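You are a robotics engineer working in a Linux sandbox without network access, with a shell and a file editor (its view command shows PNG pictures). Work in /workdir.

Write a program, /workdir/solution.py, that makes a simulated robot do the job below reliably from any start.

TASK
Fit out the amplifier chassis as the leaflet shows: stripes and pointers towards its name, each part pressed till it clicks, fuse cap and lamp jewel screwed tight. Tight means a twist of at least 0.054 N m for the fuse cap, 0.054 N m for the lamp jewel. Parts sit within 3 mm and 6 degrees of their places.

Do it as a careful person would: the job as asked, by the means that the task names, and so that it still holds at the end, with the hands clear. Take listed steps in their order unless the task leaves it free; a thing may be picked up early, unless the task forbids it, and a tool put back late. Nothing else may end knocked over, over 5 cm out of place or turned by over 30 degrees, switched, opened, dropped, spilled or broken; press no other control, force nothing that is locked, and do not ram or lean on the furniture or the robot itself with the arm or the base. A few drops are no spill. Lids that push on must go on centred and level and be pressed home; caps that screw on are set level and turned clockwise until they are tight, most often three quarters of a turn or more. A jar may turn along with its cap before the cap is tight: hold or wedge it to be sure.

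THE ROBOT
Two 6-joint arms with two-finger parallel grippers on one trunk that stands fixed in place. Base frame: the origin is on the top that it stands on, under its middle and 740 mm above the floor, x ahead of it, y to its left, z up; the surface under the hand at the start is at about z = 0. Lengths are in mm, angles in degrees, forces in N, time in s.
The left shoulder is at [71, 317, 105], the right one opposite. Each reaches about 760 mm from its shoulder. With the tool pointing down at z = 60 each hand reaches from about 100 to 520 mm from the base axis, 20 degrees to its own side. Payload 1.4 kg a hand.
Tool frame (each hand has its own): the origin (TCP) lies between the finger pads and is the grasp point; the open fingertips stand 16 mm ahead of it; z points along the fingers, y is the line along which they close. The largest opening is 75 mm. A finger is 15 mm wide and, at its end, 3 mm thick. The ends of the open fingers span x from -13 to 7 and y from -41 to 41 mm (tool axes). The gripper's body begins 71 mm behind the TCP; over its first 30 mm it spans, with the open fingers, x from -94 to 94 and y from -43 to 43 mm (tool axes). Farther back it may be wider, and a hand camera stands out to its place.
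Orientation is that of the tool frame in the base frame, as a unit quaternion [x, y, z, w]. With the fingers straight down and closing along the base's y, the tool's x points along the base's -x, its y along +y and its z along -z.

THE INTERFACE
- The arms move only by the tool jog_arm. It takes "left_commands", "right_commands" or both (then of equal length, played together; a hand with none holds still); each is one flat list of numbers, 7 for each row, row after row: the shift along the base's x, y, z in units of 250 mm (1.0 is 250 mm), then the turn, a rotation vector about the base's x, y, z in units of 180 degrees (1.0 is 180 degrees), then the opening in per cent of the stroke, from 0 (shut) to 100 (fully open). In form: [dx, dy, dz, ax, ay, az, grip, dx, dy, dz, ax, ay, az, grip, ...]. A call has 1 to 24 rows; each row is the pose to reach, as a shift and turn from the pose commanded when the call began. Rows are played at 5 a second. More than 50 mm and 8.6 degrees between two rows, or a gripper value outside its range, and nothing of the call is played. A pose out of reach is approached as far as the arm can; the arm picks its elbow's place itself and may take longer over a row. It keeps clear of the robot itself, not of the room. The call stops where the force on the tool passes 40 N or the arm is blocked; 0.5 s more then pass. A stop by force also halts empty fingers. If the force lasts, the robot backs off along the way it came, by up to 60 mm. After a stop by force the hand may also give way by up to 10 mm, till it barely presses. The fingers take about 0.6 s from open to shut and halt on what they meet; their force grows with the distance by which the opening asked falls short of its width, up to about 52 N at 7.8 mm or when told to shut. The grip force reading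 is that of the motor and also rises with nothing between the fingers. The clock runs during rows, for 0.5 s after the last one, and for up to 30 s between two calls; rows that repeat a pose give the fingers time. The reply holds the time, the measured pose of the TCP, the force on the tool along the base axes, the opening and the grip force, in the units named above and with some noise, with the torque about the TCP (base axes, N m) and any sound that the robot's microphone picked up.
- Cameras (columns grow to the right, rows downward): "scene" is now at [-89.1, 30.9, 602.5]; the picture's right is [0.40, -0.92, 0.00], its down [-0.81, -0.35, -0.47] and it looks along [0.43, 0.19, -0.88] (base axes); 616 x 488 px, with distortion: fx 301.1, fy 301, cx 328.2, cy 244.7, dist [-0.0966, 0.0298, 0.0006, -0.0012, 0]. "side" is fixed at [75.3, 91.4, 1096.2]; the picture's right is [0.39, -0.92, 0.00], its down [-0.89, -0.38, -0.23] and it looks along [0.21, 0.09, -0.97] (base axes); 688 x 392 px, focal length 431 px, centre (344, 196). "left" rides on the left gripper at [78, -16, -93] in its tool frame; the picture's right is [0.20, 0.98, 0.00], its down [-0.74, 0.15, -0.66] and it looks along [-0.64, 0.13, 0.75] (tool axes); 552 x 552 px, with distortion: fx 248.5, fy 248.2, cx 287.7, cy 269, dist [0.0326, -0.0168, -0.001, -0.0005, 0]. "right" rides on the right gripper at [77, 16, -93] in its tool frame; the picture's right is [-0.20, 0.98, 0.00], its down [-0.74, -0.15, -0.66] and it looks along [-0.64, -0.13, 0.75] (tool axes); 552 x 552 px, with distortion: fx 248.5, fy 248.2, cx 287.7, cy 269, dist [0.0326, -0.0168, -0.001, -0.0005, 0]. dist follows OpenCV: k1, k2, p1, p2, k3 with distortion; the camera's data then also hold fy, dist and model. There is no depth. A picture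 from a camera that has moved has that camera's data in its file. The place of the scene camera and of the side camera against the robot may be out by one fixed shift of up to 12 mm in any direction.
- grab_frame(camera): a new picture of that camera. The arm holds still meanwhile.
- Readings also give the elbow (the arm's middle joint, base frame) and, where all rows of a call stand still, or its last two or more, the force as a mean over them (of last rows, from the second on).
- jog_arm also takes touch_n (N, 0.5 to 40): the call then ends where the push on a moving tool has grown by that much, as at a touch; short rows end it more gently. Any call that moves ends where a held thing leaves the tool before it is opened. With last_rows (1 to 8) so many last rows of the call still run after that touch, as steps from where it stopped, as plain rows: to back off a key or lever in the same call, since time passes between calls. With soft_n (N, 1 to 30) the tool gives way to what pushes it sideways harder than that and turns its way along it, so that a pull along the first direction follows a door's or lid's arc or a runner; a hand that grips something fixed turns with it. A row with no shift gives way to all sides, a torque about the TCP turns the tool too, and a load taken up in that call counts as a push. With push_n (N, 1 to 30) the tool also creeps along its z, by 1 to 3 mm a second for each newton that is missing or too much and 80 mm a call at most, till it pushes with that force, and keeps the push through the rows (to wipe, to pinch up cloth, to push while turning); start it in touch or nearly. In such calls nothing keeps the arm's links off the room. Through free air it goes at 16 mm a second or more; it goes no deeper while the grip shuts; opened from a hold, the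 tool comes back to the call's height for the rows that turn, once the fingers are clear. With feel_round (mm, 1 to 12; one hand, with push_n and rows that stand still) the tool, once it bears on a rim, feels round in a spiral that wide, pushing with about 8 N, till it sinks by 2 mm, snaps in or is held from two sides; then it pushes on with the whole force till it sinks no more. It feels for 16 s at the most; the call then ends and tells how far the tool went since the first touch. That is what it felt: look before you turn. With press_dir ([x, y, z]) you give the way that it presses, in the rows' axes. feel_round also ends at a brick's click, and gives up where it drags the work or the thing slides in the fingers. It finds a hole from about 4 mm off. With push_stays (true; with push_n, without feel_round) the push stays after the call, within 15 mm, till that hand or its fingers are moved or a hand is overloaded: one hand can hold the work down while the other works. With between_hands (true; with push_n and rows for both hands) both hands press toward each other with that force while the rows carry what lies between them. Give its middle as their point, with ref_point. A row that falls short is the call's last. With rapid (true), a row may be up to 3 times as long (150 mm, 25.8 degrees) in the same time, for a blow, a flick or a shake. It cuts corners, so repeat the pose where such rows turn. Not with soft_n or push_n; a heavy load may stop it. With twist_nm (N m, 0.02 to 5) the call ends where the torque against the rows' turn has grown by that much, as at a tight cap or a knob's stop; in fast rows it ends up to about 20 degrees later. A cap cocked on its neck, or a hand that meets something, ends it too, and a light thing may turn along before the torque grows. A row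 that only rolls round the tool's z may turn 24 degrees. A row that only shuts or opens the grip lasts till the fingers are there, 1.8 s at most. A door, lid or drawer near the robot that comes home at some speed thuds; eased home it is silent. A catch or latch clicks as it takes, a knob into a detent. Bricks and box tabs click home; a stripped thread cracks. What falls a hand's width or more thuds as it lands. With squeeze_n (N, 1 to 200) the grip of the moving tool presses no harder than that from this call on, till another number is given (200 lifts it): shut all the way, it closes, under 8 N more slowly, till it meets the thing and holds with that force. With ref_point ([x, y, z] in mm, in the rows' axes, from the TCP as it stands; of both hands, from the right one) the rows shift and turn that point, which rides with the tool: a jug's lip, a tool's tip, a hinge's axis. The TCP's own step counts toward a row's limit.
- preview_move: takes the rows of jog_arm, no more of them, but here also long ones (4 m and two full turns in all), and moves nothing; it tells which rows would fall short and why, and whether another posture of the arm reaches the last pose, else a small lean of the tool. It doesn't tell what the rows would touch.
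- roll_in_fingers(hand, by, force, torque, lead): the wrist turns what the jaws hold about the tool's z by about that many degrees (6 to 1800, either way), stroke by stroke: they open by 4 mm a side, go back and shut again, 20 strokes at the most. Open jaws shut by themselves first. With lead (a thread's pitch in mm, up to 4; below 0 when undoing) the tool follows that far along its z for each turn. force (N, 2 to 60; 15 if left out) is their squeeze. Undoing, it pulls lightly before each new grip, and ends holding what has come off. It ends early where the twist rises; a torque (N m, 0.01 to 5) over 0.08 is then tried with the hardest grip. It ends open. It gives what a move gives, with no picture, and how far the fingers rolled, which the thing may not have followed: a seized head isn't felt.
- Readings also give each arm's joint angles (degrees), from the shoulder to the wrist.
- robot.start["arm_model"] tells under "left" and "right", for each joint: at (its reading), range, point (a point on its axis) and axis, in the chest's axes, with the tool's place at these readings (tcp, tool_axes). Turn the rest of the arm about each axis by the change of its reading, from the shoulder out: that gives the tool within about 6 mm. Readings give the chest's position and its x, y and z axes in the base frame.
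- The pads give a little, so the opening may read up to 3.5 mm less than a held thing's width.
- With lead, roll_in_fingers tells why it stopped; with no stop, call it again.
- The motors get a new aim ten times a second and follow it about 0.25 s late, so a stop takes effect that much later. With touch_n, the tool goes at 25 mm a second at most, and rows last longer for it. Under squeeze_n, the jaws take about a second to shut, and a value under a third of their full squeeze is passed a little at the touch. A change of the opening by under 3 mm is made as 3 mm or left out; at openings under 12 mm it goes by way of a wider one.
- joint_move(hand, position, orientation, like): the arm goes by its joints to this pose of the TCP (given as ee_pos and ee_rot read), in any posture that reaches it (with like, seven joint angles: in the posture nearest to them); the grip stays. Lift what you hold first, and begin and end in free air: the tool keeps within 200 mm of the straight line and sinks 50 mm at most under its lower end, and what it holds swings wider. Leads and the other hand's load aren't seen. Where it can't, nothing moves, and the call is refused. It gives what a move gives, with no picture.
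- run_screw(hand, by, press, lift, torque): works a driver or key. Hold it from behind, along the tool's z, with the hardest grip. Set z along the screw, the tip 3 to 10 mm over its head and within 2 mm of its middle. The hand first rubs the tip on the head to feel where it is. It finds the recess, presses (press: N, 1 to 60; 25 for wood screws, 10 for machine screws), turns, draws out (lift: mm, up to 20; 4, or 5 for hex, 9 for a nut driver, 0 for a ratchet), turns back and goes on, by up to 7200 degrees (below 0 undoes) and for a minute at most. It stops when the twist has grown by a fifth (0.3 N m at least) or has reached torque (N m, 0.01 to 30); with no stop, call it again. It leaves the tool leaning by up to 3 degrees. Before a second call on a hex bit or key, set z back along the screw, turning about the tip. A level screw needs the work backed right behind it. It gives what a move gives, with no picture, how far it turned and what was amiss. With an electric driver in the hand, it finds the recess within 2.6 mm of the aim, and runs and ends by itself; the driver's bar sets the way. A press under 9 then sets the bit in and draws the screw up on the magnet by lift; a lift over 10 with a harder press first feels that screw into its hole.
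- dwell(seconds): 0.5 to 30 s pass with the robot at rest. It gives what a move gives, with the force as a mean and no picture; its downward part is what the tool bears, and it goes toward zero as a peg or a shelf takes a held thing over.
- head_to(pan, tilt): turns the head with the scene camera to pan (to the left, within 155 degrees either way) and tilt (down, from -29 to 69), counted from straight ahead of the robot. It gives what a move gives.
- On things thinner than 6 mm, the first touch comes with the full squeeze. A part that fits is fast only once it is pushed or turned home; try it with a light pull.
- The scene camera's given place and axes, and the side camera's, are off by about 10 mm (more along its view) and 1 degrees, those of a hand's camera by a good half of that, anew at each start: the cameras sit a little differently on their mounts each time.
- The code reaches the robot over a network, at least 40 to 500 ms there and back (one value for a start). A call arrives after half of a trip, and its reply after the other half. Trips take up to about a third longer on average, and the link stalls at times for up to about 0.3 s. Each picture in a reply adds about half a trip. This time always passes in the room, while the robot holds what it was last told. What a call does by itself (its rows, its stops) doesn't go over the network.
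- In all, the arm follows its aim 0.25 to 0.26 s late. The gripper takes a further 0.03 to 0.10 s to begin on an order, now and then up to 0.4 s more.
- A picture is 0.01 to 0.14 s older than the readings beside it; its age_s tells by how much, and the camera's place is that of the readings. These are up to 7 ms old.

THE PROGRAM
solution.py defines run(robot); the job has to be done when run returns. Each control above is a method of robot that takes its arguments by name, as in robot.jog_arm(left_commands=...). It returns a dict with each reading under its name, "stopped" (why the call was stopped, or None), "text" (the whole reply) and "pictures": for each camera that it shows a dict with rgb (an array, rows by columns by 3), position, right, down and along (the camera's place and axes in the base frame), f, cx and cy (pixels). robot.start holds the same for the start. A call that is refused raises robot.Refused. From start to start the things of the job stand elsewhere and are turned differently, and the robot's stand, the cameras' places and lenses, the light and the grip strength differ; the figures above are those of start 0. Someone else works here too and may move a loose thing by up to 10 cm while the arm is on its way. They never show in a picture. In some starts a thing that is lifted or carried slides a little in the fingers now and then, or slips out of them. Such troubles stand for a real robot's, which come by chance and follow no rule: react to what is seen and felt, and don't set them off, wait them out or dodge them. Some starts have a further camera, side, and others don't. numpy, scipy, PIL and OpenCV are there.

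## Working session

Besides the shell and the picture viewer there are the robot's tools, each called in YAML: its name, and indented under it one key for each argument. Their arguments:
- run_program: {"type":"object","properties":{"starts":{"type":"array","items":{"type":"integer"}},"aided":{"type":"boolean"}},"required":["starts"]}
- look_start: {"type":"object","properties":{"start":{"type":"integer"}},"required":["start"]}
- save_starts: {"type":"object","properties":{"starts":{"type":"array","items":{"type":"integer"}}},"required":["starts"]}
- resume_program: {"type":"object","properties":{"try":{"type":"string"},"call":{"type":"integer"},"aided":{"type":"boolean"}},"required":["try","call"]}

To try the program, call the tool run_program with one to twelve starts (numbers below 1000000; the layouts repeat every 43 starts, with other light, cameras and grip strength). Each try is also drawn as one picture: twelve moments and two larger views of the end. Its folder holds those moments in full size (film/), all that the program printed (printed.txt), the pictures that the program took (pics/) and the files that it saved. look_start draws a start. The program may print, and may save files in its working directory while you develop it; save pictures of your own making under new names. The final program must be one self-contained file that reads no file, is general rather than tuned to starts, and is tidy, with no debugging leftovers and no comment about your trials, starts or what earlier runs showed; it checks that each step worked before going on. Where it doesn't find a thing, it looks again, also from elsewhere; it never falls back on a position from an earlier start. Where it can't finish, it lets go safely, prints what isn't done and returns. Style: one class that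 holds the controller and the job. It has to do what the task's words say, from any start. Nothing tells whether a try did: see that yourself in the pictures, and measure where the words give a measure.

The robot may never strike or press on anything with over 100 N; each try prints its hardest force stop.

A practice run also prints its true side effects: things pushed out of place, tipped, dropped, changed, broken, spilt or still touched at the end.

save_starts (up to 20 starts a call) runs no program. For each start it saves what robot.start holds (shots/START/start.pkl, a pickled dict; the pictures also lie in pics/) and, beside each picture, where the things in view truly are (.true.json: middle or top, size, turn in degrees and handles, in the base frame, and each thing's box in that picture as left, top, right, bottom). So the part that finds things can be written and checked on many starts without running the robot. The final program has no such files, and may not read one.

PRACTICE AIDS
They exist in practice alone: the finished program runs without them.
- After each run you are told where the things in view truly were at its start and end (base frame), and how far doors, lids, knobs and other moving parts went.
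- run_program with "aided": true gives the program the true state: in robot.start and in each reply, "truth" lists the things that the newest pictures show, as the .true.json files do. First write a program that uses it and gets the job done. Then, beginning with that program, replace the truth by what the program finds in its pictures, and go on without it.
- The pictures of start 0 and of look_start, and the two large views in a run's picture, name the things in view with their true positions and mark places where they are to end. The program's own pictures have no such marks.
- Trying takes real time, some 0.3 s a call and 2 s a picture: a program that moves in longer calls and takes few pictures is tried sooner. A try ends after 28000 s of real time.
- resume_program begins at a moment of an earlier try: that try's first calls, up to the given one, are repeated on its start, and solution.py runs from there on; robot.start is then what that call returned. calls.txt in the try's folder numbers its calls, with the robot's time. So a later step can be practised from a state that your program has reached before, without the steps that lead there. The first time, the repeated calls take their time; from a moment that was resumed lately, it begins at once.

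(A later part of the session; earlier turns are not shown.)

```bash
cd /workdir; ls runs/065_start1000; ls runs/065_start1000/pics | wc -l; tail -5 runs/065_start1000/calls.txt | cut -c1-400; cat runs/065_start1000/pics/$(ls runs/065_start1000/pics | grep json | tail -1) | head -c 900; echo; cat treplay.py | head -30; sed -n '/def things/,/def where/p' core.py
```

```text
calls.txt
film
film.png
pics
printed.txt
solution.py
282
836 1892.7 s jog_arm
837 1894.3 s jog_arm
838 1897.7 s jog_arm
839 1901.0 s jog_arm
840 1901.1 s grab_frame
{"position": [328.2, 183.2, 231.5], "right": [0.9836, -0.1627, 0.0778], "down": [-0.1751, -0.9649, 0.1957], "along": [0.0432, -0.2061, -0.9776], "f": 248.5, "cx": 287.7, "cy": 269.0, "fy": 248.2, "dist": [0.0326, -0.0168, -0.001, -0.0005, 0], "model": "radial", "age_s": 0.023}
# replays measure_held over the stored held views of runs; prints the centre errors
from rv import *
import sys,re,collections,multiprocessing as mp,time
def one(job):
    run,st=job;d=rundir(run,st);ev=[];pick=None;lay=False;pressed=False;lastm=None
    for l in open(d+'/log.txt'):
        c=int(l.split()[0]) if l.split() and l.split()[0].isdigit() else 0
        m=re.search(r'PICK (\w+) (.*?) at .* tilt (\S+)',l.split('|')[0])
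        if m: name=m[2];lay=float(m[3])>20
        if '  measure ' in l: lastm=c
        if '  opening' in l: pick=lastm;pressed=False
        if '  press ' in l: pressed=True
        m=re.match(r' *(\d+).*held (.*?) at \[(.*?)\] yaw (\S+) tilt (\S+) .*err \[(.*?)\] true yaw (\S+) tilt (\S+)',l)
        if m: ev.append((c,m[2],pick,lay,pressed))
    if KS_: ev=[e for e in ev if any(e[1].startswith(k) for k in KS_)]
    W={w['call']:w for w in pickle.load(open(d+'/views.pkl','rb'))};out=[];cur=None
    A=None
    for c,name,pick,lay,pressed in ev:
        v=views(run,st,[c])[0]
        if A is None: A=state(run,v,st)
        A.places=list(v.places);A.truth=v.truth
        for p,(n,pose,sunk) in zip(A.parts,v.parts): p.pose=pose;p.sunk=sunk
        if pick!=cur:
            cur=pick;T=W[pick]['tool']
            part=min((p for p in A.parts if p.kind.name==name and p.pose is not None),key=lambda p:np.linalg.norm(middle(p)-T[:3,3]))
            ih=inverse(T)@part.pose;part.in_hand=shift(0,-ih[1,3],0)@ih;part.lay=lay;part.slid=False;part.turn_known=part.kind.pointed and not lay
        part.shaky=lay or pressed;part.sunk=0;part.spot=None
        A.held={h:None for h in HANDS};A.held[v.hand]=part
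        g=part.in_hand;t0=time.process_time()
        AmplifierFitter.measure_held(A,v.hand,v,False)
    def things(self, without):
        """Clouds of points on all that is known to stand on the table, apart from some parts."""
        clouds = [self.leaflet(1.3), *(carry(self.chassis, box_points(*box, top, top, 1.3)) for *box, top in FURNITURE)]
        for spot in self.seats + self.holders:
            if spot.fixture:
                clouds.append(carry(self.fixture_pose(spot), spot.fixture.kind.cloud))
        for tray in map(self.place, HANDS):
            x, y = TRAY_HALF
            floor = box_points(-x, x, -y, y, TRAY_FLOOR, TRAY_FLOOR, 1.3)
            floor[(np.abs(floor[:, :2]) > (x - 7, y - 7)).any(1), 2] = TRAY_RIM
            clouds.append(carry(tray, floor))
        for part in self.parts:
            if part.pose is not None and all(part is not other for other in (*without, *self.held.values())):
                clouds.append(carry(part.pose, part.kind.cloud))
        return clouds

    def obstacles(self, hand, without=()):
        """Height layers of everything that this hand must keep clear of."""
        clouds = [*self.things(without), *self.unseen, turned_points([(55, 700), (0, 700)], 1.3)]
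        for other, base in self.base.items():
            radius, height = (62, 150) if other == hand else (100, 450)
            clouds.append(turned_points([(radius, height), (0, height)], 1.3) + [*base[:2], 0])
            clouds.append(box_points(*BASE_PLATE, 8, 8, 1.3) + [*base[:2], 0])
        return height_layers(clouds)

    def hand_points(self, hand):
        """Points on the hand and on what it holds, in the tool frame."""
        part = self.held[hand]
        if part is None:
            return gripper_points(self.opening[hand])
        return np.vstack([gripper_points(self.reply[hand + "_opening"]), carry(part.in_hand, part.kind.hull)])

    def route(self, hand, goal, layers):
        """Joint angles along a way to a goal that keeps well clear, or None."""
        start, points = self.aimed_joints(hand), self.hand_points(hand)
        ends = clearance(layers, self.true_tool(hand, np.array([start, goal])), points)
        low, high = self.joint_range(hand)
        best = (np.inf, None, -99)
        for count, wildness in ((1, 0.0), (60, 0.5), (120, 1.0), (240, 1.6), (300, 1.0), (300, 2.2)):
            lift = np.array([0, -14, -4, -4, 0, 0]) * self.rng.uniform(0, 2, (count, 2, 1))
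            noise = self.rng.normal(size=(count, 2, 6)) * [4, 4, 9, 9, 4, 8]
            shares = np.sort(self.rng.uniform(-0.3, 1.3, (count, 2, 1)).clip(0, 1), 1)
            vias = np.clip(start + shares * (goal - start) + wildness * (lift + noise), low + 3, high - 3)
            vias[..., 2] = np.maximum(vias[..., 2], 36)
            paths = np.concatenate([np.tile(start, (count, 1, 1)), vias, np.tile(goal, (count, 1, 1))], 1)
            steps = np.diff(paths, axis=1)
            share = (np.arange(12)[:, None] + 0.5) / 12
            room = clearance(layers, self.true_tool(hand, paths[:, :3, None] + steps[:, :, None] * share), points)
            lengths = np.linalg.norm(steps * [6, 6, 5, 4, 3, 1.5], axis=-1)
            risk = np.where(room < 0, 200 - 10 * room, (1 - room / MARGINS[-1]) ** 2 * 30)
            costs = ((lengths + 5) * (1 + risk.mean(-1))).sum(1)
            k = costs.argmin()
            if costs[k] < best[0]:
                best = (costs[k], paths[k, 1:], room[k].min())
            if best[2] >= (MARGINS[-1] if count == 1 else min(20, *ends)):
                break
        return best[1] if best[2] >= min(4, *ends) else None

    def travel(self, hand, goal, layers=None):
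        """Takes the arm through free air to these joint angles, the other arm out of its way."""
        other = self.other(hand)
        if not np.isfinite(goal).all():
            raise Setback(f"the {hand} arm does not reach that far")
        if not np.array_equal(goal, PARKED) and not self.is_parked(other):
            self.travel(other, PARKED)
        if self.held[hand] is None:
            self.trim[hand] = np.zeros(6)
        path = self.route(hand, goal, self.obstacles(hand) if layers is None else layers)
        if path is None:
            raise Setback(f"no free way for the {hand} arm")
        self.follow(hand, path, 35)

    def is_parked(self, hand):
        return np.abs(self.joints(hand) - PARKED).max() < 5

    def other(self, hand):
        return next(other for other in HANDS if other != hand)

    def rise(self, hand, height):
        """Lifts the hand straight up, as far as the arm reaches."""
        start = self.true_tool(hand, self.aimed_joints(hand))
        goals = shift(0, 0, np.linspace(0, height, 13)) @ start
        within = np.cumprod(self.joint_room(hand, self.joints_for(hand, goals[1:])) > 0.5).sum()
        if within:
            self.glide(hand, goals[within])

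    def back_out(self, hand):
        """Draws the hand straight out of a tight place: up, or if it is empty also back along its fingers."""
        start = self.true_tool(hand, self.aimed_joints(hand))
        ways = unit([0, 0, 1] - np.outer([0] if self.held[hand] else [0, 1, 9], start[:3, 2]))
        goals = shift(*np.multiply.outer(ways.T, np.arange(0, 90, 6))) @ start
        room = clearance(self.obstacles(hand), goals, self.hand_points(hand)).clip(None, 10)
        within = np.cumprod(self.joint_room(hand, self.joints_for(hand, goals)) > 0.5, 1)
        room = np.where(within, room, room[:, :1] - 1)
        way = room.sum(1).argmax()
        if room[way].argmax():
            self.glide(hand, goals[way, room[way].argmax()], 8)

    def look_at(self, hand, point, distance, earlier=(), without=(), side=None):
        """Takes a view of a point from about this distance: from a given side, or from elsewhere than the earlier views."""
        count = 5000
        uniform = lambda low, high: self.rng.uniform(low, high, count)
        swing = heading(np.asarray(point) - self.base[hand])
        tools = (turn("z", swing + uniform(-25, 25)) @ turn("y", 180 - uniform(-10, 50)) @ turn("x", uniform(-25, 25))
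                 @ turn("z", uniform(-110, 110)))
        ranges = distance * uniform(0.85, 1.0) ** self.rng.choice([1, -1, -4], count)
        aside = uniform(-1, 1)
        sights = (turn("y", -uniform(8, 30)) @ turn("x", 15 * aside))[:, :3, 2] * ranges[:, None]
        mount = self.camera_mount(hand)[:3, 3]
        tools[:, :3, 3] = point - np.einsum("nij,nj->ni", tools[:, :3, :3], mount + sights)
        joints = self.joints_for(hand, tools)
        usable = self.joint_room(hand, joints) > 3
        tools, joints, ranges, aside = tools[usable], joints[usable], ranges[usable], aside[usable]
        layers = self.obstacles(hand)
        room = clearance(layers, tools, self.hand_points(hand))
        rays = unit(carry(tools, [mount])[:, 0] - point)
        line = point + rays[:, None] * np.linspace(25, distance * 0.8, 20)[:, None]
        blocking = self.obstacles(hand, without)[2] if without else layers[2]
        apart = lambda way: np.degrees(np.arccos((rays @ unit(way)).clip(-1, 1)))
        cost = (((apart([0, 0, 1]) - 28 if side is None else apart(side)) / 12) ** 2 + (np.log(ranges / distance) / 0.2) ** 2
                + 0.5 * aside ** 2 + (MARGINS[-1] - room) / 5 + (line[..., 2] < blocking[map_cells(line)]).sum(1)
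                + np.linalg.norm((joints - self.joints(hand)) * [1, 1, 1, 1, 1, 0.5], axis=1) / 60)
        for view in earlier:
            cost += (12 if side is None else 3) * np.exp(-(apart(view.pose[:3, 3] - point) / 28) ** 2)
        cost[room < 14] = np.inf
        if not np.isfinite(cost).any():
            raise Setback(f"the {hand} camera finds no place to look from")
        self.travel(hand, joints[cost.argmin()], layers)
        self.take_reply(self.robot.dwell(seconds=0.5))
        return self.steady_view(hand)

    # ------------------------------------------------------------ placing the cameras

    def make_view(self, picture):
        axes = Rotation.from_matrix(np.array([picture["right"], picture["down"], picture["along"]]).T)
        pose = shift(*picture["position"])
        pose[:3, :3] = axes.as_matrix()
        rgb = np.asarray(picture["rgb"], np.float32)
        return SimpleNamespace(
            pose=pose, rgb=rgb, grey=rgb.mean(2), gradients=gradients(rgb), free=np.ones(rgb.shape[:2], np.float32),
            focal=np.array([picture["f"], picture.get("fy", picture["f"])]), fixes={}, marks=0,
            centre=np.array([picture["cx"], picture["cy"]]), dist=picture.get("dist", np.zeros(5)))

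    def grab(self, camera):
        return self.make_view(self.robot.grab_frame(camera=camera)["pictures"][camera])

    def hand_view(self, hand):
        """A picture from a hand's camera, placed by the arm's readings and calibration."""
        view = self.grab(hand)
        self.mount.setdefault(hand, inverse(self.read[hand]) @ view.pose)
        self.read[hand] = view.pose @ inverse(self.mount[hand])
        view.hand, view.joints, view.opening = hand, self.joints(hand), self.reply[hand + "_opening"]
        self.place_view(view)
        if hand not in self.finger_fix and self.held[hand] is None:
            self.fit_fingers(view)
        self.mask_gripper(view)
        view.grey_level = self.grey_level(view)
        return view

    def steady_view(self, hand):
        """A view from the resting hand, placed exactly by the chassis and the trays where it shows them."""
        view = self.hand_view(hand)
        self.anchor(view)
        return view

    def grey_level(self, view):
        """The colour that the trays' grey has in a view, as its exposure changes from picture to picture."""
        def shown(name, half_x, half_y, height):
            points = carry(self.place(name), level_grid((0, 0, height), half_x, half_y, 10).reshape(-1, 3))
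            return sample(view.rgb, project(view, points[in_sight(view, points) & ~self.behind_chassis(view, points)])) + 1

        floors = np.vstack([shown(side, 110, 110, TRAY_FLOOR) for side in HANDS])
        greys = self.greys[view.hand]
        if len(floors) > 50:
            greys.append(np.median(floors, 0))
        usual = np.median(greys, 0) if greys else np.full(3, 110.0)
        levels = np.concatenate([floors[:, 1], shown("chassis", 100, 140, 0.5)[:, 1] / CHASSIS_SHADE])
        return (usual * (np.median(levels) / usual[1] if len(levels) > 30 else 1)).astype(np.float32)

    def anchor(self, view):
        """Finds the landmarks in a view and improves the calibration by them."""
        known = sum(fix.hand == view.hand for fix in self.fixes)
        spread = np.repeat([(14, 3), (6, 1.2), (4, 0.8), (3, 0.6), (2, 0.4)][min(known, 4)], 3)
        if known < 4:
            self.sight_chassis(view, spread)
        self.fix_by_marks(view, spread, 4.0)
        self.fix_by_marks(view, spread, 2.0)
        if known or view.fixes:
            for side in HANDS:
                self.fix_by_tray(view, side, spread)
        if view.fixes:
            self.note_fixes(view)
            self.calibrate()
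        self.place_view(view)

    def anchor_again(self, views):
        """Goes over earlier views once more, now that the calibration tells closely where their landmarks are."""
        spread = np.repeat((2, 0.4), 3)
        self.fixes = [fix for fix in self.fixes if not any(fix.joints is view.joints for view in views)]
        for view in views:
            view.fixes = {}
            self.place_view(view)
            self.fix_by_marks(view, spread, 4.0)
            self.fix_by_marks(view, spread, 2.0)
            for side in HANDS:
                self.fix_by_tray(view, side, spread)
            if view.fixes:
                self.note_fixes(view)
        self.calibrate()
        for view in views:
            self.place_view(view)

    def place_view(self, view):
        """Sets the pose of a view from the arm's readings and from the landmarks found in it."""
        tool, mount = self.true_tool(view.hand, view.joints), self.camera_mount(view.hand)
        information, pull = np.diag(WOBBLE ** -2.0), np.zeros(6)
        for index, (seen, known) in view.fixes.items():
            information = information + known
            pull += known @ to_step(inverse(tool) @ self.places[index] @ seen @ inverse(mount))
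        view.wobble = to_pose(np.linalg.solve(information, pull))
        view.tool = tool @ view.wobble
        view.pose = view.tool @ mount

    def finger_lines(self, hand, opening):
        for outline, side in zip(FINGER_OUTLINES, (HANDS[hand], -HANDS[hand])):
            yield side, (outline + [0, opening / 2, 0]) * [1, side, 1]

    def mask_gripper(self, view):
        """Marks the pixels that the gripper leaves free."""
        shapes = [[(x, y, z) for x in (8, -62) for y in (-65, 65) for z in (-63, -130)]]
        for side, line in self.finger_lines(view.hand, view.opening):
< truncated lines 276-584 >
... scores.argmax()
                if scores[best] < 0.25:
                    break
                frame, down = group[best] @ shift(0, 0, kind.height / 2), shift(0, 0, -kind.height / 2)
                step = search(lambda steps: self.paint_scores(kind, frame @ to_pose(steps) @ down, views)
                              - 0.004 * ((steps / np.add(spread, 1e-9)) ** 2).sum(1), np.array(spread), 4, 600)
                yield frame @ to_pose(step) @ down
                alike = group[:, :3, 2] @ group[best, :3, 2] > 0
                scores[alike & (np.linalg.norm(middles - middles[best], axis=1) < kind.height / 2 + 5)] = -1

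    def judge(self, part, pose, views):
        """A part's pose fitted to the views, how well they show its colours there, and how much of its outline."""
        if is_upright(pose):
            pose, _ = self.fit_part(part, pose, views, (2.5, 2.5, 0.2, 0.1, 0.1, 0), level(part.kind, pose), self.shape_of(part))
        else:
            pose, _ = self.fit_part(part, pose, views, (2, 2, 1, 0, 1, 3), level(part.kind, pose))
        return pose, *self.evidence(part, pose, views)

    def laid_flat(self, kind, pose):
        """The pose in which a part lies flat on the ground, about where it has this pose."""
        frame = level(kind, pose)
        frame[2, 3] = self.ground(frame[None, :3, 3])[0]
        return frame @ kind.lying

    def judge_lying(self, part, pose, views, layers):
        """Like judge, for a rough pose of a part that lies flat or leans on something."""
        kind, found = part.kind, []
        flat = self.laid_flat(kind, pose)
        starts = [(flat, 0.04)]
        if len(views) > 1:
            leans = shift(0, 0, 0.15 * kind.height) @ level(kind, flat) @ turn("y", [72, 108]) @ shift(0, 0, -kind.height / 2)
            starts += [(start, 1) for start in (pose, *leans)]
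        for start, leaning in starts:
            for size, reaches in ((1, (20, 10)), (0.5, (8, 4, 2))):
                spread = size * np.array((7, 7, 5 * leaning, 0, 8 * leaning, 11))
                start, _ = self.fit_part(part, start, views, spread, level(kind, start), reaches=reaches)
            paint, support = self.evidence(part, start, views)
            points = carry(start, kind.hull)
            propped = layers[2][map_cells(points)] > np.maximum(points[:, 2], self.ground(points) + MARGINS[2] + 2)
            doubt = 0 if leaning < 1 else 0.03 if propped.any() else 0.2
            found.append((support + 0.3 * paint - doubt, start, paint, support))
        return max(found, key=lambda fit: fit[0])[1:]

    def evidence(self, part, pose, views):
        """How well the views show a part's colours at a pose, and how much of its outline."""
        counts = [len(self.part_outline(view, part, pose, part.kind)[0]) for view in views]
        supports = [self.fit_part(part, pose, [view], (1.5, 1.5, 1.5, 0.3, 0.3, 0.3), level(part.kind, pose), reaches=(5, 2))[1]
                    for view in views]
        support = np.dot(counts, supports) / (sum(counts) + 10) / part.kind.clarity
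        return self.paint_scores(part.kind, pose[None], views, 0.02)[0], support

    def stripe_scores(self, part, view, yaws):
        """For each turn of a part: how well a view shows its stripe there, and how much of it the view could show."""
        line = stripe_line(part.kind, 2.5)[1:-1]
        lines = carry(turn("z", yaws), np.vstack([line + [0, k * (STRIPE_WIDTH / 2 + 2), 0] for k in (0, -1, 1)]))
        middles = lines[:, :len(line)].reshape(-1, 3)
        eye = carry(inverse(part.pose), view.pose[None, :3, 3])[0]
        facing = (unit(middles * [1, 1, 0]) * unit(eye - middles)).sum(1) > 0.1
        shown = (facing & ~self.hidden(view, carry(part.pose, middles), part)).reshape(len(yaws), -1)
        values = sample(np.float32(view.tints[TINTS.index("yellow")]), project(view, carry(part.pose, lines)))
        on, left, right = np.split(values, 3, 1)
        return ((on - np.maximum(left, right)).clip(0) * shown).mean(1), shown.mean(1)

    def find_stripe(self, part, views):
        """Turns a part's pose to where the views show its stripe, or else to where they could not have shown it.

        The turn counts as known once a view has faced the stripe from near by."""
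        yaws = np.arange(-180, 180, 3)
        totals, shown = np.swapaxes([self.stripe_scores(part, view, yaws) for view in views], 0, 1)
        scores = np.convolve(np.tile(totals.sum(0) / (shown.sum(0) + 0.2), 3), [0.25, 0.5, 0.25], "same")[len(yaws):-len(yaws)]
        best = scores.argmax()
        if scores[best] < 0.22:
            part.turn_known &= shown[:, yaws == 0].max() < 0.7 or not facing_stripe(part.pose, views)
            if not part.turn_known:
                seen = np.convolve(np.tile(shown.sum(0), 3), np.ones(15) / 15, "same")[len(yaws):-len(yaws)]
                part.pose = part.pose @ turn("z", yaws[(seen + np.abs(yaws) / 900).argmin()])
            return
        pose = part.pose @ turn("z", yaws[best])
        facing = facing_stripe(pose, [view for view, total in zip(views, totals) if total[best] > 0.15])
        if facing:
            fits = [self.fit_part(part, pose, [view], (0.5, 0.5, 0, 0, 0, 4), striped=True, reaches=(4, 2))[0] for view in facing]
            yaw = np.median([heading((inverse(pose) @ fit)[:3, 0]) for fit in fits]) + yaws[best]
            part.pose = part.pose @ turn("z", yaw / 3 if part.turn_known and abs(yaw) < 6.5 else yaw)
            part.turn_known = True
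        elif not part.turn_known or abs(yaws[best]) > 30:
            part.pose, part.turn_known = pose, False

    def find_pointer(self, part, views):
        """Turns a part's pose to where the nearest clear view shows the dark line on its top."""
        dabs = np.array([(-radius, aside, part.kind.height + 0.4) for aside in (0, -0.5, 0.5, -1.8, 1.8) for radius in range(1, 10)])
        steps = np.array(list(product(range(-4, 5), range(-4, 5), range(-180, 180, 8))))
        top = carry(part.pose, dabs[:1])
        distance = lambda view: np.linalg.norm(view.pose[:3, 3] - top)

        def score(view, steps):
            x, y, yaw = steps.T
            poses = part.pose @ shift(x, y, 0) @ turn("z", yaw)
            shades = np.log(sample(view.grey, project(view, carry(poses, dabs))) + 15).reshape(len(steps), 5, -1)
            return (shades[:, 3:].min(1) - shades[:, :3].mean(1)).clip(-0.1).mean(1) - 0.004 * (x * x + y * y)

        for view in sorted(views, key=distance):
            if distance(view) < 280 and not self.hidden(view, top, part).any():
                best = steps[score(view, steps).argmax()]
                best = best + search(lambda changes: score(view, best + changes), np.array([0.5, 0.5, 5]), 5, 400)
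                part.turn_known = score(view, best[None])[0] > 0.4
                if part.turn_known:
                    part.pose = part.pose @ turn("z", best[2])
                    return

    def find_turn(self, part, views):
        (self.find_pointer if part.kind.pointer else self.find_stripe)(part, views)

    def find_mouth(self, part, views):
        """Turns a lying tube's pose end for end if the views show its wide, dark mouth at its other end."""
        kind, votes = part.kind, 0
        for view, end in product(views, (-1, 1)):
            ring = carry(part.pose, turned_points([(kind.mouth, 0), (kind.mouth, 0.1)], 3) + [0, 0, kind.height * (end > 0)])
            arc = ring[ring[:, 2] > ring[:, 2].mean()]
            if end * unit(view.pose[:3, 3] - ring.mean(0)) @ part.pose[:3, 2] > 0.3 and not self.hidden(view, arc, part).any():
                votes += end * (sample(np.float32(view.tints[TINTS.index("dark")]), project(view, arc)).mean() - 0.5)
        if votes > 0:
            part.pose = part.pose @ shift(0, 0, kind.height) @ turn("y", 180)

    def inspect(self, part):
        """Looks at a standing part from the side where its stripe is thought to be, till its turn is known."""
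        views = []
        while len(views) < 4 and not part.turn_known:
            stripe = carry(part.pose, [(0, 0, part.kind.stem + 10)])[0]
            views.append(self.look(stripe, 165, views, [part], unit(-part.pose[:3, 0] + [0, 0, 1.2])))
            if not self.measure(part, views):
                self.lose(part)
                raise Setback(f"a {part.kind.name} is not where it was")

    def resting(self, part):
        """The pose that a part has by what it stands on or in; if it lies, it lies flat unless it clearly leans."""
        if is_upright(part.pose):
            return shift(*(self.where(part.spot) if part.spot else part.pose)[:2, 3], part.foot) @ turn("z", heading(part.pose[:3, 0]))
        flat, ends = self.laid_flat(part.kind, part.pose), [(0, 0, 0), (0, 0, part.kind.height)]
        if (carry(part.pose, ends) - carry(flat, ends))[:, 2].max() < 4:
            return flat
        points = carry(part.pose, part.kind.hull)
        return shift(0, 0, max((self.ground(points) - points[:, 2]).max(), 0)) @ part.pose

    def measure(self, part, views, least=0.3):
        """Measures a resting part anew. False if the views don't show it where it was."""
        self.prepare(views, part)
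        start = self.resting(part)
        pose, paint, support = self.judge(part, start, views)
        if support + 0.3 * np.clip(paint, 0, 0.5) < least:
            return False
        part.pose = pose
        if part.kind.pointed and is_upright(pose):
            self.find_turn(part, views)
        if part.kind.mouth and not is_upright(pose):
            self.find_mouth(part, views)
        if part.spot:
            part.pose = shift(*(start - pose)[:3, 3] / 2) @ part.pose
        return True

    def best_match(self, part, views, expected, reach):
        """The pose round an expected one at which the views show a part best, or None."""
        self.prepare(views, part)
        layers = height_layers(self.things([part]))
        centre, best = level(part.kind, expected)[:3, 3], (-np.inf, None)
        for part.pose in (expected, *self.candidates(part, views, centre, reach)):
            self.note_support(part)
            if any(np.linalg.norm(middle(part) - point) < part.kind.radius + 3 for point in part.rejected):
                continue
            if is_upright(part.pose):
                part.pose, paint, support = self.judge(part, self.resting(part), views)
            else:
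                part.pose, paint, support = self.judge_lying(part, part.pose, views, layers)
            stayed = not part.spot and np.linalg.norm(middle(part) - level(part.kind, part.lost_at[-1])[:3, 3]) < 8
            sureness = min(paint + 1.6 * support, 5 * paint, 4.5 * support) + 0.15 * stayed
            rank = sureness - np.linalg.norm(middle(part) - centre) / 500
            if sureness > 0.85 and rank > best[0] and self.is_possible(part, layers):
                best = (rank, part.pose)
        part.pose = None
        return best[1]

    def is_possible(self, part, layers):
        """Whether nothing else is where a part seems to be, other than what it sits in or covers."""
        others = [other for other in self.parts if other is not part and other.pose is not None]
        if part.spot:
            return not any(other.spot is part.spot or part.kind.holder and overlap(part, other) for other in others)
        return clearance(layers, part.pose, part.kind.core) > -7 and not any(overlap(part, other) for other in others)

    def look(self, point, distance, earlier=(), without=(), side=None):
        """A view of a point, by the nearer hand if it can."""
        nearer = min(HANDS, key=lambda hand: np.linalg.norm(self.base[hand] - point))
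        for hand in (nearer, self.other(nearer)):
            try:
                self.set_opening(hand, OPEN)
                return self.look_at(hand, point, distance, earlier, without, side)
            except Setback as setback:
                last = setback
        raise last

    def lose(self, part):
        part.lost_at.append(part.pose)
        part.pose, part.turn_known = None, False

    def locate(self, part, views=()):
        """Looks for a missing part, first round the place where it was last, then further and further away.

        If that fails, the next search begins where it first went missing."""
        last = level(part.kind, part.lost_at[-1])[:3, 3]
        views = list(views) if sum(in_sight(view, last[None])[0] for view in views) > 1 else []
        rounds = [(0, 0)] * 2 + [radius * turn("z", angle)[:2, 0] for radius in (110, 220) for angle in range(90, 450, 60)]
        for offset in rounds:
            spot = last + [*offset, 0]
            spot[2] = self.ground(spot[None])[0] + 20
            self.unseen = [turned_points([(200, part.kind.height + 15), (0, part.kind.height + 15)], 1.3) + last * [1, 1, 0]]
            try:
                match = self.best_match(part, views, part.lost_at[-1], 280) if views else None
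                if match is not None:
                    if self.confirm(part, match):
                        part.trusted = np.linalg.norm(middle(part) - last) < 8
                        return
                    part.rejected.append(level(part.kind, match)[:3, 3])
                for _ in range(1 if views else 2):
                    views = [*views[-4:], self.look(spot, 210, views[-2:])]
            except Setback:
                continue
            finally:
                self.unseen = []
        part.rejected, part.lost_at = part.rejected * (len(part.lost_at) > 1), part.lost_at[:1]
        raise Setback(f"a {part.kind.name} is not to be found")

    def confirm(self, part, pose):
        """Takes two close views of where a part seems to be, and measures it if it is there."""
        part.pose, views = pose, []
        try:
            for _ in range(2):
                views.append(self.look(middle(part), 165, views, [part]))
        except Setback:
            part.pose = None
            return False
        part.pose = self.best_match(part, views, pose, 30)
        if part.pose is not None:
            self.note_support(part)
            if (is_upright(part.pose) or part.kind.mouth) and not self.measure(part, views):
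                part.pose = None
        return part.pose is not None

    def note_support(self, part):
        """Notes from a part's pose whether it stands in a holder or a socket, and how high."""
        part.sunk, part.foot, part.spot = 0, self.ground(part.pose[None, :3, 3])[0], None
        part.inspected = part.trusted = False
        for spot in self.seats + self.holders:
            gap = self.where(spot)[:3, 3] - part.pose[:3, 3]
            if suits(spot, part) and is_upright(part.pose) and np.linalg.norm(gap[:2]) < 5:
                rest = part.kind.rest if spot.final else 0
                part.sunk, part.foot, part.spot = spot.sunk - rest, self.where(spot)[2, 3] + rest, spot

    # ------------------------------------------------------------ choosing a move

    def where(self, spot):
```

```bash
cd /workdir; ls; wc -l src/*.py; cat runs/065_start1000/printed.txt | uniq -c | head -30; cat runs/065_start1016/printed.txt | uniq -c | head
```

```text
__pycache__
build.py
close.pkl
core.py
data.pkl
dev.py
devfit.py
devjob.py
ed.py
err.py
fake.py
final_a.py
fing.py
fm.pkl
full.sh
fuse.pkl
fuse2.pkl
held.pkl
hyp.pkl
kin0.py
knobs.pkl
lab.py
lg.sh
log.txt
lying.pkl
marks.py
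mkclose.py
mkdata.py
mkfuse.py
mkheld.py
mkknob.py
mklying.py
mkpairs.py
mont.py
pairs.pkl
pics
poses6.pkl
prof.pkl
prof.py
prof2.py
rep0.pkl
rep1.pkl
res.sh
runs
rv.py
sfm.pkl
sfm.py
sh.pkl
shots
show.sh
sm.sh
solution.py
src
src_v1
src_v2
src_v3
src_v4
src_v5
src_v6
src_v7
src_v8
src_v9
st
start0
stripes.pkl
t1.py
t10.py
t11.py
t12.py
t2.py
t20.py
t21.py
t22.py
t23.py
t24.py
t25.py
t26.py
t27.py
t28.py
t29.py
t3.py
t30.py
t31.py
t32.py
t33.py
t34.py
t35.py
t36.py
t37.py
t38.py
t4.py
t40.py
t41.py
t42.py
t43.py
t44.py
t45.py
t46.py
t47.py
t5.py
t50.py
t51.py
t52.py
t53.py
t54.py
t55.py
t56.py
t57.py
t58.py
t59.py
t6.py
t60.py
t61.py
t62.py
t63.py
t64.py
t65.py
t66.py
t7.py
t8.py
t9.py
tab.py
tab2.py
tfuse.py
theld.py
theld2.log
theld2.py
tknob.py
tpairs.py
tplan.py
trep2.py
treplay.py
tstripe.py
v
views6.pkl
vis.py
yw.pkl
    15 src/a_head.py
    73 src/b_const.py
   109 src/b_kinds.py
   488 src/c_math.py
   222 src/d_class.py
   139 src/e_plan.py
   287 src/f_see.py
   376 src/g_find.py
   151 src/h_move.py
   289 src/i_hand.py
   158 src/j_job.py
     4 src/z_run.py
  2311 total
      1 a preamp valve stands otherwise than it seemed
      2 the fuse cap is not on its thread
      1 a fuse cap sits too badly in the fingers
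     29 there is no place to put a fuse cap down
      1 not fitted: fuse cap, control knob, control knob, control knob
      1 a power valve stands otherwise than it seemed
     29 the left hand is caught on something
      1 not fitted: power valve, preamp valve, preamp valve, preamp valve, valve shield, valve shield, valve shield, glass fuse, lamp jewel, fuse cap, control knob, control knob, control knob
```

```bash
cd /workdir; cat src/i_hand.py
```

```text
    # ------------------------------------------------------------ handling a part

    def holds(self, hand):
        return self.reply[hand + "_opening"] > max(self.held[hand].kind.width - 7, 2.5)

    def pick(self, move):
        """Takes a part and lifts it clear of its holder."""
        hand, part, kind = move.hand, move.part, move.part.kind
        tool, planned = part.pose @ move.grasp, part.pose
        self.set_opening(hand, kind.opening)
        self.travel(hand, self.joints_for(hand, tool @ shift(0, 0, -move.retreat)))
        for attempt in range(5):
            self.settle(hand)
            view = self.steady_view(hand)
            if not self.measure(part, [view]) and not part.trusted:
                self.lose(part)
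                self.glide(hand, tool @ shift(0, 0, -move.retreat))
                raise Setback(f"a {kind.name} is not where it was")
            turned = heading((inverse(planned) @ part.pose)[:3, 0])
            moved = np.linalg.norm((part.pose - planned)[:3, 3])
            if moved > 15 or attempt == 0 and (abs(turned) > 20 or moved > 6):
                raise Setback(f"a {kind.name} stands otherwise than it seemed")
            tool = part.pose @ turn("z", -turned) @ move.grasp
            part.tried += [] if attempt else [tool]
            if attempt and (np.abs((inverse(view.tool) @ tool)[:3, 3]) < np.multiply((1.2, 1.5, 1.2), attempt)).all():
                break
            self.glide(hand, tool @ inverse(view.wobble))
        self.set_opening(hand, 0, squeeze_n=kind.squeeze)
        self.held[hand] = part
        if not self.holds(hand) or self.reply[hand + "_opening"] > 2 * kind.radius + 2:
            self.let_go(hand, move.retreat)
            self.lose(part)
            raise Setback(f"the {hand} hand did not get hold of a {kind.name}")
        part.in_hand = inverse(view.tool) @ part.pose
        part.in_hand = shift(0, -part.in_hand[1, 3], 0) @ part.in_hand
        if not (move.spot.final and kind.pointed):
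            move.yaw += turned
        self.clicked, rise = bool(part.spot and part.spot.final), part.sunk + RISE
        part.sunk, part.spot, part.slid = 0, None, False
        part.lost_at, part.rejected, part.tried = [], [], []
        part.shaky = part.lay = not is_upright(part.pose)
        self.glide(hand, shift(0, 0, rise) @ tool @ inverse(view.wobble), 6)
        self.rise(hand, RISE)
        self.back_out(hand)

    def let_go(self, hand, retreat):
        """Opens the fingers and draws them back."""
        part, self.held[hand] = self.held[hand], None
        self.set_opening(hand, part.kind.opening)
        self.glide(hand, self.true_tool(hand, self.aimed_joints(hand)) @ shift(0, 0, -retreat))

    def measure_held(self, hand, view, turn_counts):
        """Measures how a part sits in the fingers: as before, unless it has clearly slid along its axis or tipped."""
        part = self.held[hand]
        kind, gripped, local = part.kind, view.tool @ part.in_hand, inverse(part.in_hand)
        frame = gripped @ shift(0, 0, local[2, 3]) @ turn("z", heading(local[:3, 1]) - 90)
        within = inverse(frame) @ gripped
        ends = lambda pose: project(view, carry(pose, [(0, 0, kind.stem * bool(kind.holder)), (0, 0, kind.height)]))
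        shown = lambda pose: len(self.part_outline(view, part, pose, kind)[0]) + 1
        self.prepare([view], part)

        def fit(start, spread, reaches, penalty):
            part.pose, support = self.fit_part(part, start @ within, [view], spread, start, reaches=reaches)
            support *= min(shown(part.pose) / shown(gripped), 1) ** 0.5
            stripe = self.stripe_scores(part, view, np.arange(-12, 13, 3))[0].max() if kind.stripe and part.turn_known else 0
            return support + 0.1 * self.paint_scores(kind, part.pose[None], [view])[0] + 0.4 * stripe - penalty, part.pose

        fits = [fit(frame @ shift(0, 0, z), (0.3, 0.3, 3, 0.2, 0.3, 0), (6, 2), kind.blur) for z in range(-24, 13, 6)]
        if part.shaky:
            aside = 3 if part.lay else 1
            spread = np.array((aside, 1e-3, 4, 1e-3, 10, 1e-3))
            painted = to_pose(search(lambda steps: self.paint_scores(kind, frame @ to_pose(steps) @ within, [view])
                                     - 0.01 * ((steps / spread) ** 2).sum(1), spread, 4, 600))
            for start in (painted, *turn("y", np.arange(-24, 25, 8))):
                fits.append(fit(frame @ start, (aside, 0, 4, 0, 5, 0), (12, 5, 2), 0.1 if part.lay else 0.12))
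        firm = fit(frame, (0.3, 0.3, 0.3, 0.2, 0.3, 0), (3, 2), 0)[0]
        score, part.pose = max(fits, key=lambda found: found[0])
        self.dbg = firm, score, np.linalg.norm(ends(part.pose) - ends(gripped), axis=1).max()
        if score > firm and np.linalg.norm(ends(part.pose) - ends(gripped), axis=1).max() > 4:
            part.slid, part.turn_known = True, False
        else:
            part.pose = gripped
        part.in_hand = inverse(view.tool) @ part.pose
        if turn_counts:
            self.find_turn(part, [view])
            if not part.turn_known:
                raise Setback(f"it does not show how a {kind.name} is turned")
            part.in_hand = inverse(view.tool) @ part.pose

    def sight_goal(self, hand, spot, yaw):
        """Looks at the held part and its spot; returns the tool's pose at which it is at home there."""
        part = self.held[hand]
        self.settle(hand)
        view = self.steady_view(hand)
        if not self.holds(hand):
            raise Setback(f"a {part.kind.name} has slipped out of the fingers")
        self.measure_held(hand, view, spot.final and part.kind.pointed)
        goal = self.where(spot) @ turn("z", yaw)
        if spot.fixture and (spot.landmark != "chassis" or view.marks < 4):
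            expected = self.fixture_pose(spot)
            seen, support = self.fit_part(spot.fixture, expected, [view], (1.5, 1.5, 1.5, 0, 0, 0), reaches=(7, 2.5))
            self.dbg_holder = support
            if support > 0.45:
                goal = seen @ inverse(expected) @ goal
        return goal @ inverse(part.in_hand) @ inverse(view.wobble)

    def lower(self, hand, tool, top, bottom):
        """Lowers the held part with a slight wobble; returns how far above its goal it stays."""
        count = 4 * int(min(top - bottom, 40) / 4)
        heights = [*np.linspace(top, bottom, count + 2), bottom, bottom]
        wobble = np.outer([1, 1, -1, -1] * (count // 4) + [0.5, -0.5, 0, 0], DITHER)
        self.play(hand, self.joints_for(hand, shift(0, 0, heights) @ tool) + wobble)
        return self.foot_gap(hand, self.held[hand], tool)[2]

    def foot_gap(self, hand, part, tool):
        """How far a part's foot is from where it would be with the tool at a pose."""
        return ((self.tool(hand) - tool) @ part.in_hand)[:3, 3]

    def press(self, hand, part, tool):
        """Presses a part straight down, harder and harder, till it clicks, leans or slides in the fingers.

        Pins that don't sink under a light push stand beside their holes; they are not forced."""
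        joints = self.joints_for(hand, tool)
        lead = GIVE * self.levers(hand, joints, part.in_hand[:3, 3])
        forces = np.arange(part.kind.push + 13)
        forces = forces[self.strain(hand, joints, joints + np.outer(forces, lead)) < 1.05]
        forces = np.linspace(0, forces[-1], int(forces[-1] / 6.4) + 2)
        aside, top = np.zeros(2), -np.inf
        try:
            for before, force in zip(forces, forces[1:]):
                gap = self.foot_gap(hand, part, tool)
                top = max(top, gap[2])
                beside = part.kind.holder and before > 10 and top - gap[2] < 1.6
                if self.clicked or beside or np.linalg.norm(gap[:2]) > 4 + 0.3 * before or gap[2] < -7:
                    break
                aside -= gap[:2]
                part.shaky |= force > 15
                joints = self.joints_for(hand, shift(*aside, 0) @ tool)
                self.play(hand, joints + np.outer([*np.linspace(before, force, 7)[1:], force], lead))
        except Setback:
            if not self.clicked:
                raise
        finally:
            eased = shift(0, 0, min(self.foot_gap(hand, part, tool)[2], 0)) @ tool
            self.follow(hand, [self.joints_for(hand, eased)], 8)
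        if self.clicked and part.kind.holder:
            self.straighten(hand, eased)
        return self.clicked

    def straighten(self, hand, tool):
        """Brings a held part upright again if the push has left it leaning in its socket."""
        aside = np.zeros(3)
        for _ in range(4):
            lean = (self.tool(hand) - tool)[:3, 3] * [1, 1, 0]
            if np.linalg.norm(lean) < 2.4:
                break
            aside -= 1.5 * lean
            for pose in (shift(*aside) @ tool, tool):
                self.follow(hand, [self.joints_for(hand, pose)], 8)
                self.play(hand, self.aimed_joints(hand) + SHAKE)

    def press_on_top(self, hand, part, tool):
        """Presses a part that stands on its seat home with the fingertips."""
        tips = carry(tool, [(0, 0, 16)])[0]
        tool = shift(*carry(part.pose, [(0, 0, part.kind.height + 1)])[0] - tips) @ tool
        part.in_hand = inverse(tool) @ part.pose
        self.set_opening(hand, 13)
        self.travel(hand, self.joints_for(hand, shift(0, 0, RISE) @ tool))
        self.settle(hand)
        self.glide(hand, tool, 6)
        self.clicked = False
        part.spot.done = self.press(hand, part, tool)
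        self.rise(hand, 2 * RISE)

    def feel_height(self, hand, spot, tool):
        """Touches a holder's top with the held part's foot; returns the tool's height at which the part is at home in it."""
        steps = np.outer([1, -1], tool[:3, 1]) * min(spot.fixture.kind.radius, 11.5)
        places = shift(*steps[:, :2].T, 0) @ tool
        beside = places[clearance(self.obstacles(hand), shift(0, 0, spot.sunk + 2) @ places, self.hand_points(hand)).argmax()]
        self.glide(hand, shift(0, 0, spot.sunk + RISE) @ beside, 6)
        error = self.lower(hand, beside, spot.sunk + RISE, spot.sunk - 10) - (spot.sunk - 1)
        self.glide(hand, shift(0, 0, spot.sunk + error + 6) @ beside, 6)
        return tool[2, 3] + error

    def put(self, hand, spot, yaw, retreat):
        """Puts the held part into a spot, presses it home if that is its seat, and lets go."""
        part = self.held[hand]
        kind, rest, snaps = part.kind, part.kind.rest * spot.final, spot.final and part.kind.push > 0
        above = lambda height: shift(0, 0, spot.sunk + height) @ tool
        tool = self.where(spot) @ turn("z", yaw) @ inverse(part.in_hand)
        waits = self.joints_for(hand, above(np.array([2, 1.5, 1]) * RISE))
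        self.travel(hand, waits[self.joint_room(hand, waits).clip(None, 1.5).argmax()])
        tool, felt = self.sight_goal(hand, spot, yaw), None
        for offset in np.array(PECKS, float):
            if part.slid and clearance(self.obstacles(hand), tool, gripper_points(self.reply[hand + "_opening"])) < -1.5:
                raise Setback(f"a {kind.name} sits too badly in the fingers")
            if felt is None and spot.sunk and not spot.final and (part.lay or part.slid):
                felt = tool[2, 3] = self.feel_height(hand, spot, tool)
            self.glide(hand, above(4), 6)
            tool = self.sight_goal(hand, spot, yaw)
            if felt is not None:
                tool[2, 3], offset = felt, 2 * offset
            tool = shift(*turn("z", heading(tool[:3, 1]) - 90)[:3, :2] @ offset) @ tool
            self.glide(hand, above(3), 6)
            self.clicked = False
            height = self.lower(hand, tool, spot.sunk + 3, rest - (5 if spot.sunk or part.lay else 2))
            depth = spot.sunk - rest
            if not spot.sunk or height - rest < (max(4.5, depth / 3) if snaps else min(4, depth / 2)):
                if snaps and height - rest > 4.5:
                    tool = shift(0, 0, height - rest) @ tool
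                if not snaps or self.press(hand, part, tool) or kind.holder is None:
                    break
            askew = spot.final and np.linalg.norm(self.foot_gap(hand, part, tool)[:2]) > 5
            self.glide(hand, above(6), 6)
            if askew:
                raise Setback(f"a {kind.name} is pushed aside at its place")
        else:
            raise Setback(f"a {kind.name} does not go into its place")
        part.pose = self.where(spot) @ turn("z", yaw)
        if not snaps:
            self.glide(hand, shift(0, 0, height - 1) @ tool)
        if spot.landmark in HANDS:
            self.set_landmark(spot.landmark, self.place(spot.landmark))
        self.note_support(part)
        self.let_go(hand, retreat)
        spot.done = self.clicked if snaps else spot.final and not kind.screwed
        if snaps and not spot.done:
            self.press_on_top(hand, part, tool)

    def set_aside(self, hand):
        """Stands or lays the held part wherever the hand can put it down as it holds it."""
        part, layers = self.held[hand], self.obstacles(hand)
        part.pose, part.slid, part.turn_known = self.tool(hand) @ part.in_hand, True, False
        grasps = SimpleNamespace(tool=turn("z", AZIMUTHS)[None] @ inverse(part.in_hand), cost=np.zeros(1), retreat=np.full(1, 35))
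        as_held = part.pose - shift(*part.pose[:2, 3], carry(part.pose, part.kind.cloud)[:, 2].min()) + np.eye(4)
        for pose in (None, part.kind.lying, as_held):
            spots = self.stands(part, layers) if pose is None else self.berths(part, layers, pose)
            costs = np.array([self.grasp_costs(hand, part.kind, grasps, self.where(spot), layers, spot.sunk + RISE)[0] for spot in spots])
            if np.isfinite(costs).any():
                best, azimuth = np.unravel_index((costs + self.rng.uniform(0, 3, costs.shape)).argmin(), costs.shape)
                self.put(hand, spots[best], AZIMUTHS[azimuth], grasps.retreat[0])
                return self.check(part, hand)
        raise Setback(f"there is no place to put a {part.kind.name} down")

    def screw(self, part):
        """Turns a cap that rests on its thread clockwise, stroke by stroke, till two strokes meet a clear twist."""
        kind, seat = part.kind, part.spot
        style = np.flatnonzero(kind.grasps.tilt == 0)[0]
        options = []
        for hand in HANDS:
            costs = self.grasp_costs(hand, kind, kind.grasps, self.where(seat), self.obstacles(hand, [part]), RISE)[style]
            for steps, first in product(range(4, 13), range(len(costs))):
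                options.append((np.roll(costs, -first)[:steps + 1].max() - 0.6 * steps, hand, AZIMUTHS[first], 10 * steps))
        cost, hand, end, stroke = min(options)
        if not np.isfinite(cost):
            raise Setback(f"no hand has room to turn the {kind.name}")
        retreat = kind.grasps.retreat[style]

        def tool(angle, height):
            return shift(0, 0, height) @ self.where(seat) @ turn("z", end + angle) @ kind.grasps.tool[style, 0]

        self.set_opening(hand, kind.opening)
        self.travel(hand, self.joints_for(hand, tool(stroke, kind.rest + retreat)))
        self.settle(hand)
        view = self.steady_view(hand)
        if not self.measure(part, [view]):
            self.lose(part)
            raise Setback(f"the {kind.name} is not on its thread")
        joints = lambda angles, height: self.joints_for(hand, tool(angles, height) @ inverse(view.wobble))
        self.glide(hand, tool(stroke, kind.rest) @ inverse(view.wobble))
        twists, marks = [], np.linspace(stroke, 0, int(stroke / 25) + 2)
        while not seat.done and len(twists) * stroke < MOST_TURNS * 360:
            height = kind.rest * max(1 - len(twists) * stroke / 720, 0) + 1
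            self.follow(hand, joints(marks[::-1] if twists else marks[:1], height))
            self.settle(hand, 1.2)
            self.set_opening(hand, 0, squeeze_n=kind.squeeze)
            moments = []
            for start, stop in zip(marks, marks[1:]):
                self.follow(hand, joints(np.linspace(start, stop, 3)[1:], height - 7))
                moments.append(self.reply[hand + "_moment"][2])
            self.follow(hand, joints(marks[-1:], height))
            self.set_opening(hand, kind.opening)
            twists.append(np.array(moments))
            twist = np.array(twists[-2:]) - np.median(twists[:2])
            seat.done = len(twists) > 2 and min(*twist.max(1), np.median(twist[-1])) > TIGHT
        self.glide(hand, tool(0, retreat))
        if not seat.done:
            raise Setback(f"the {kind.name} does not come tight")
```

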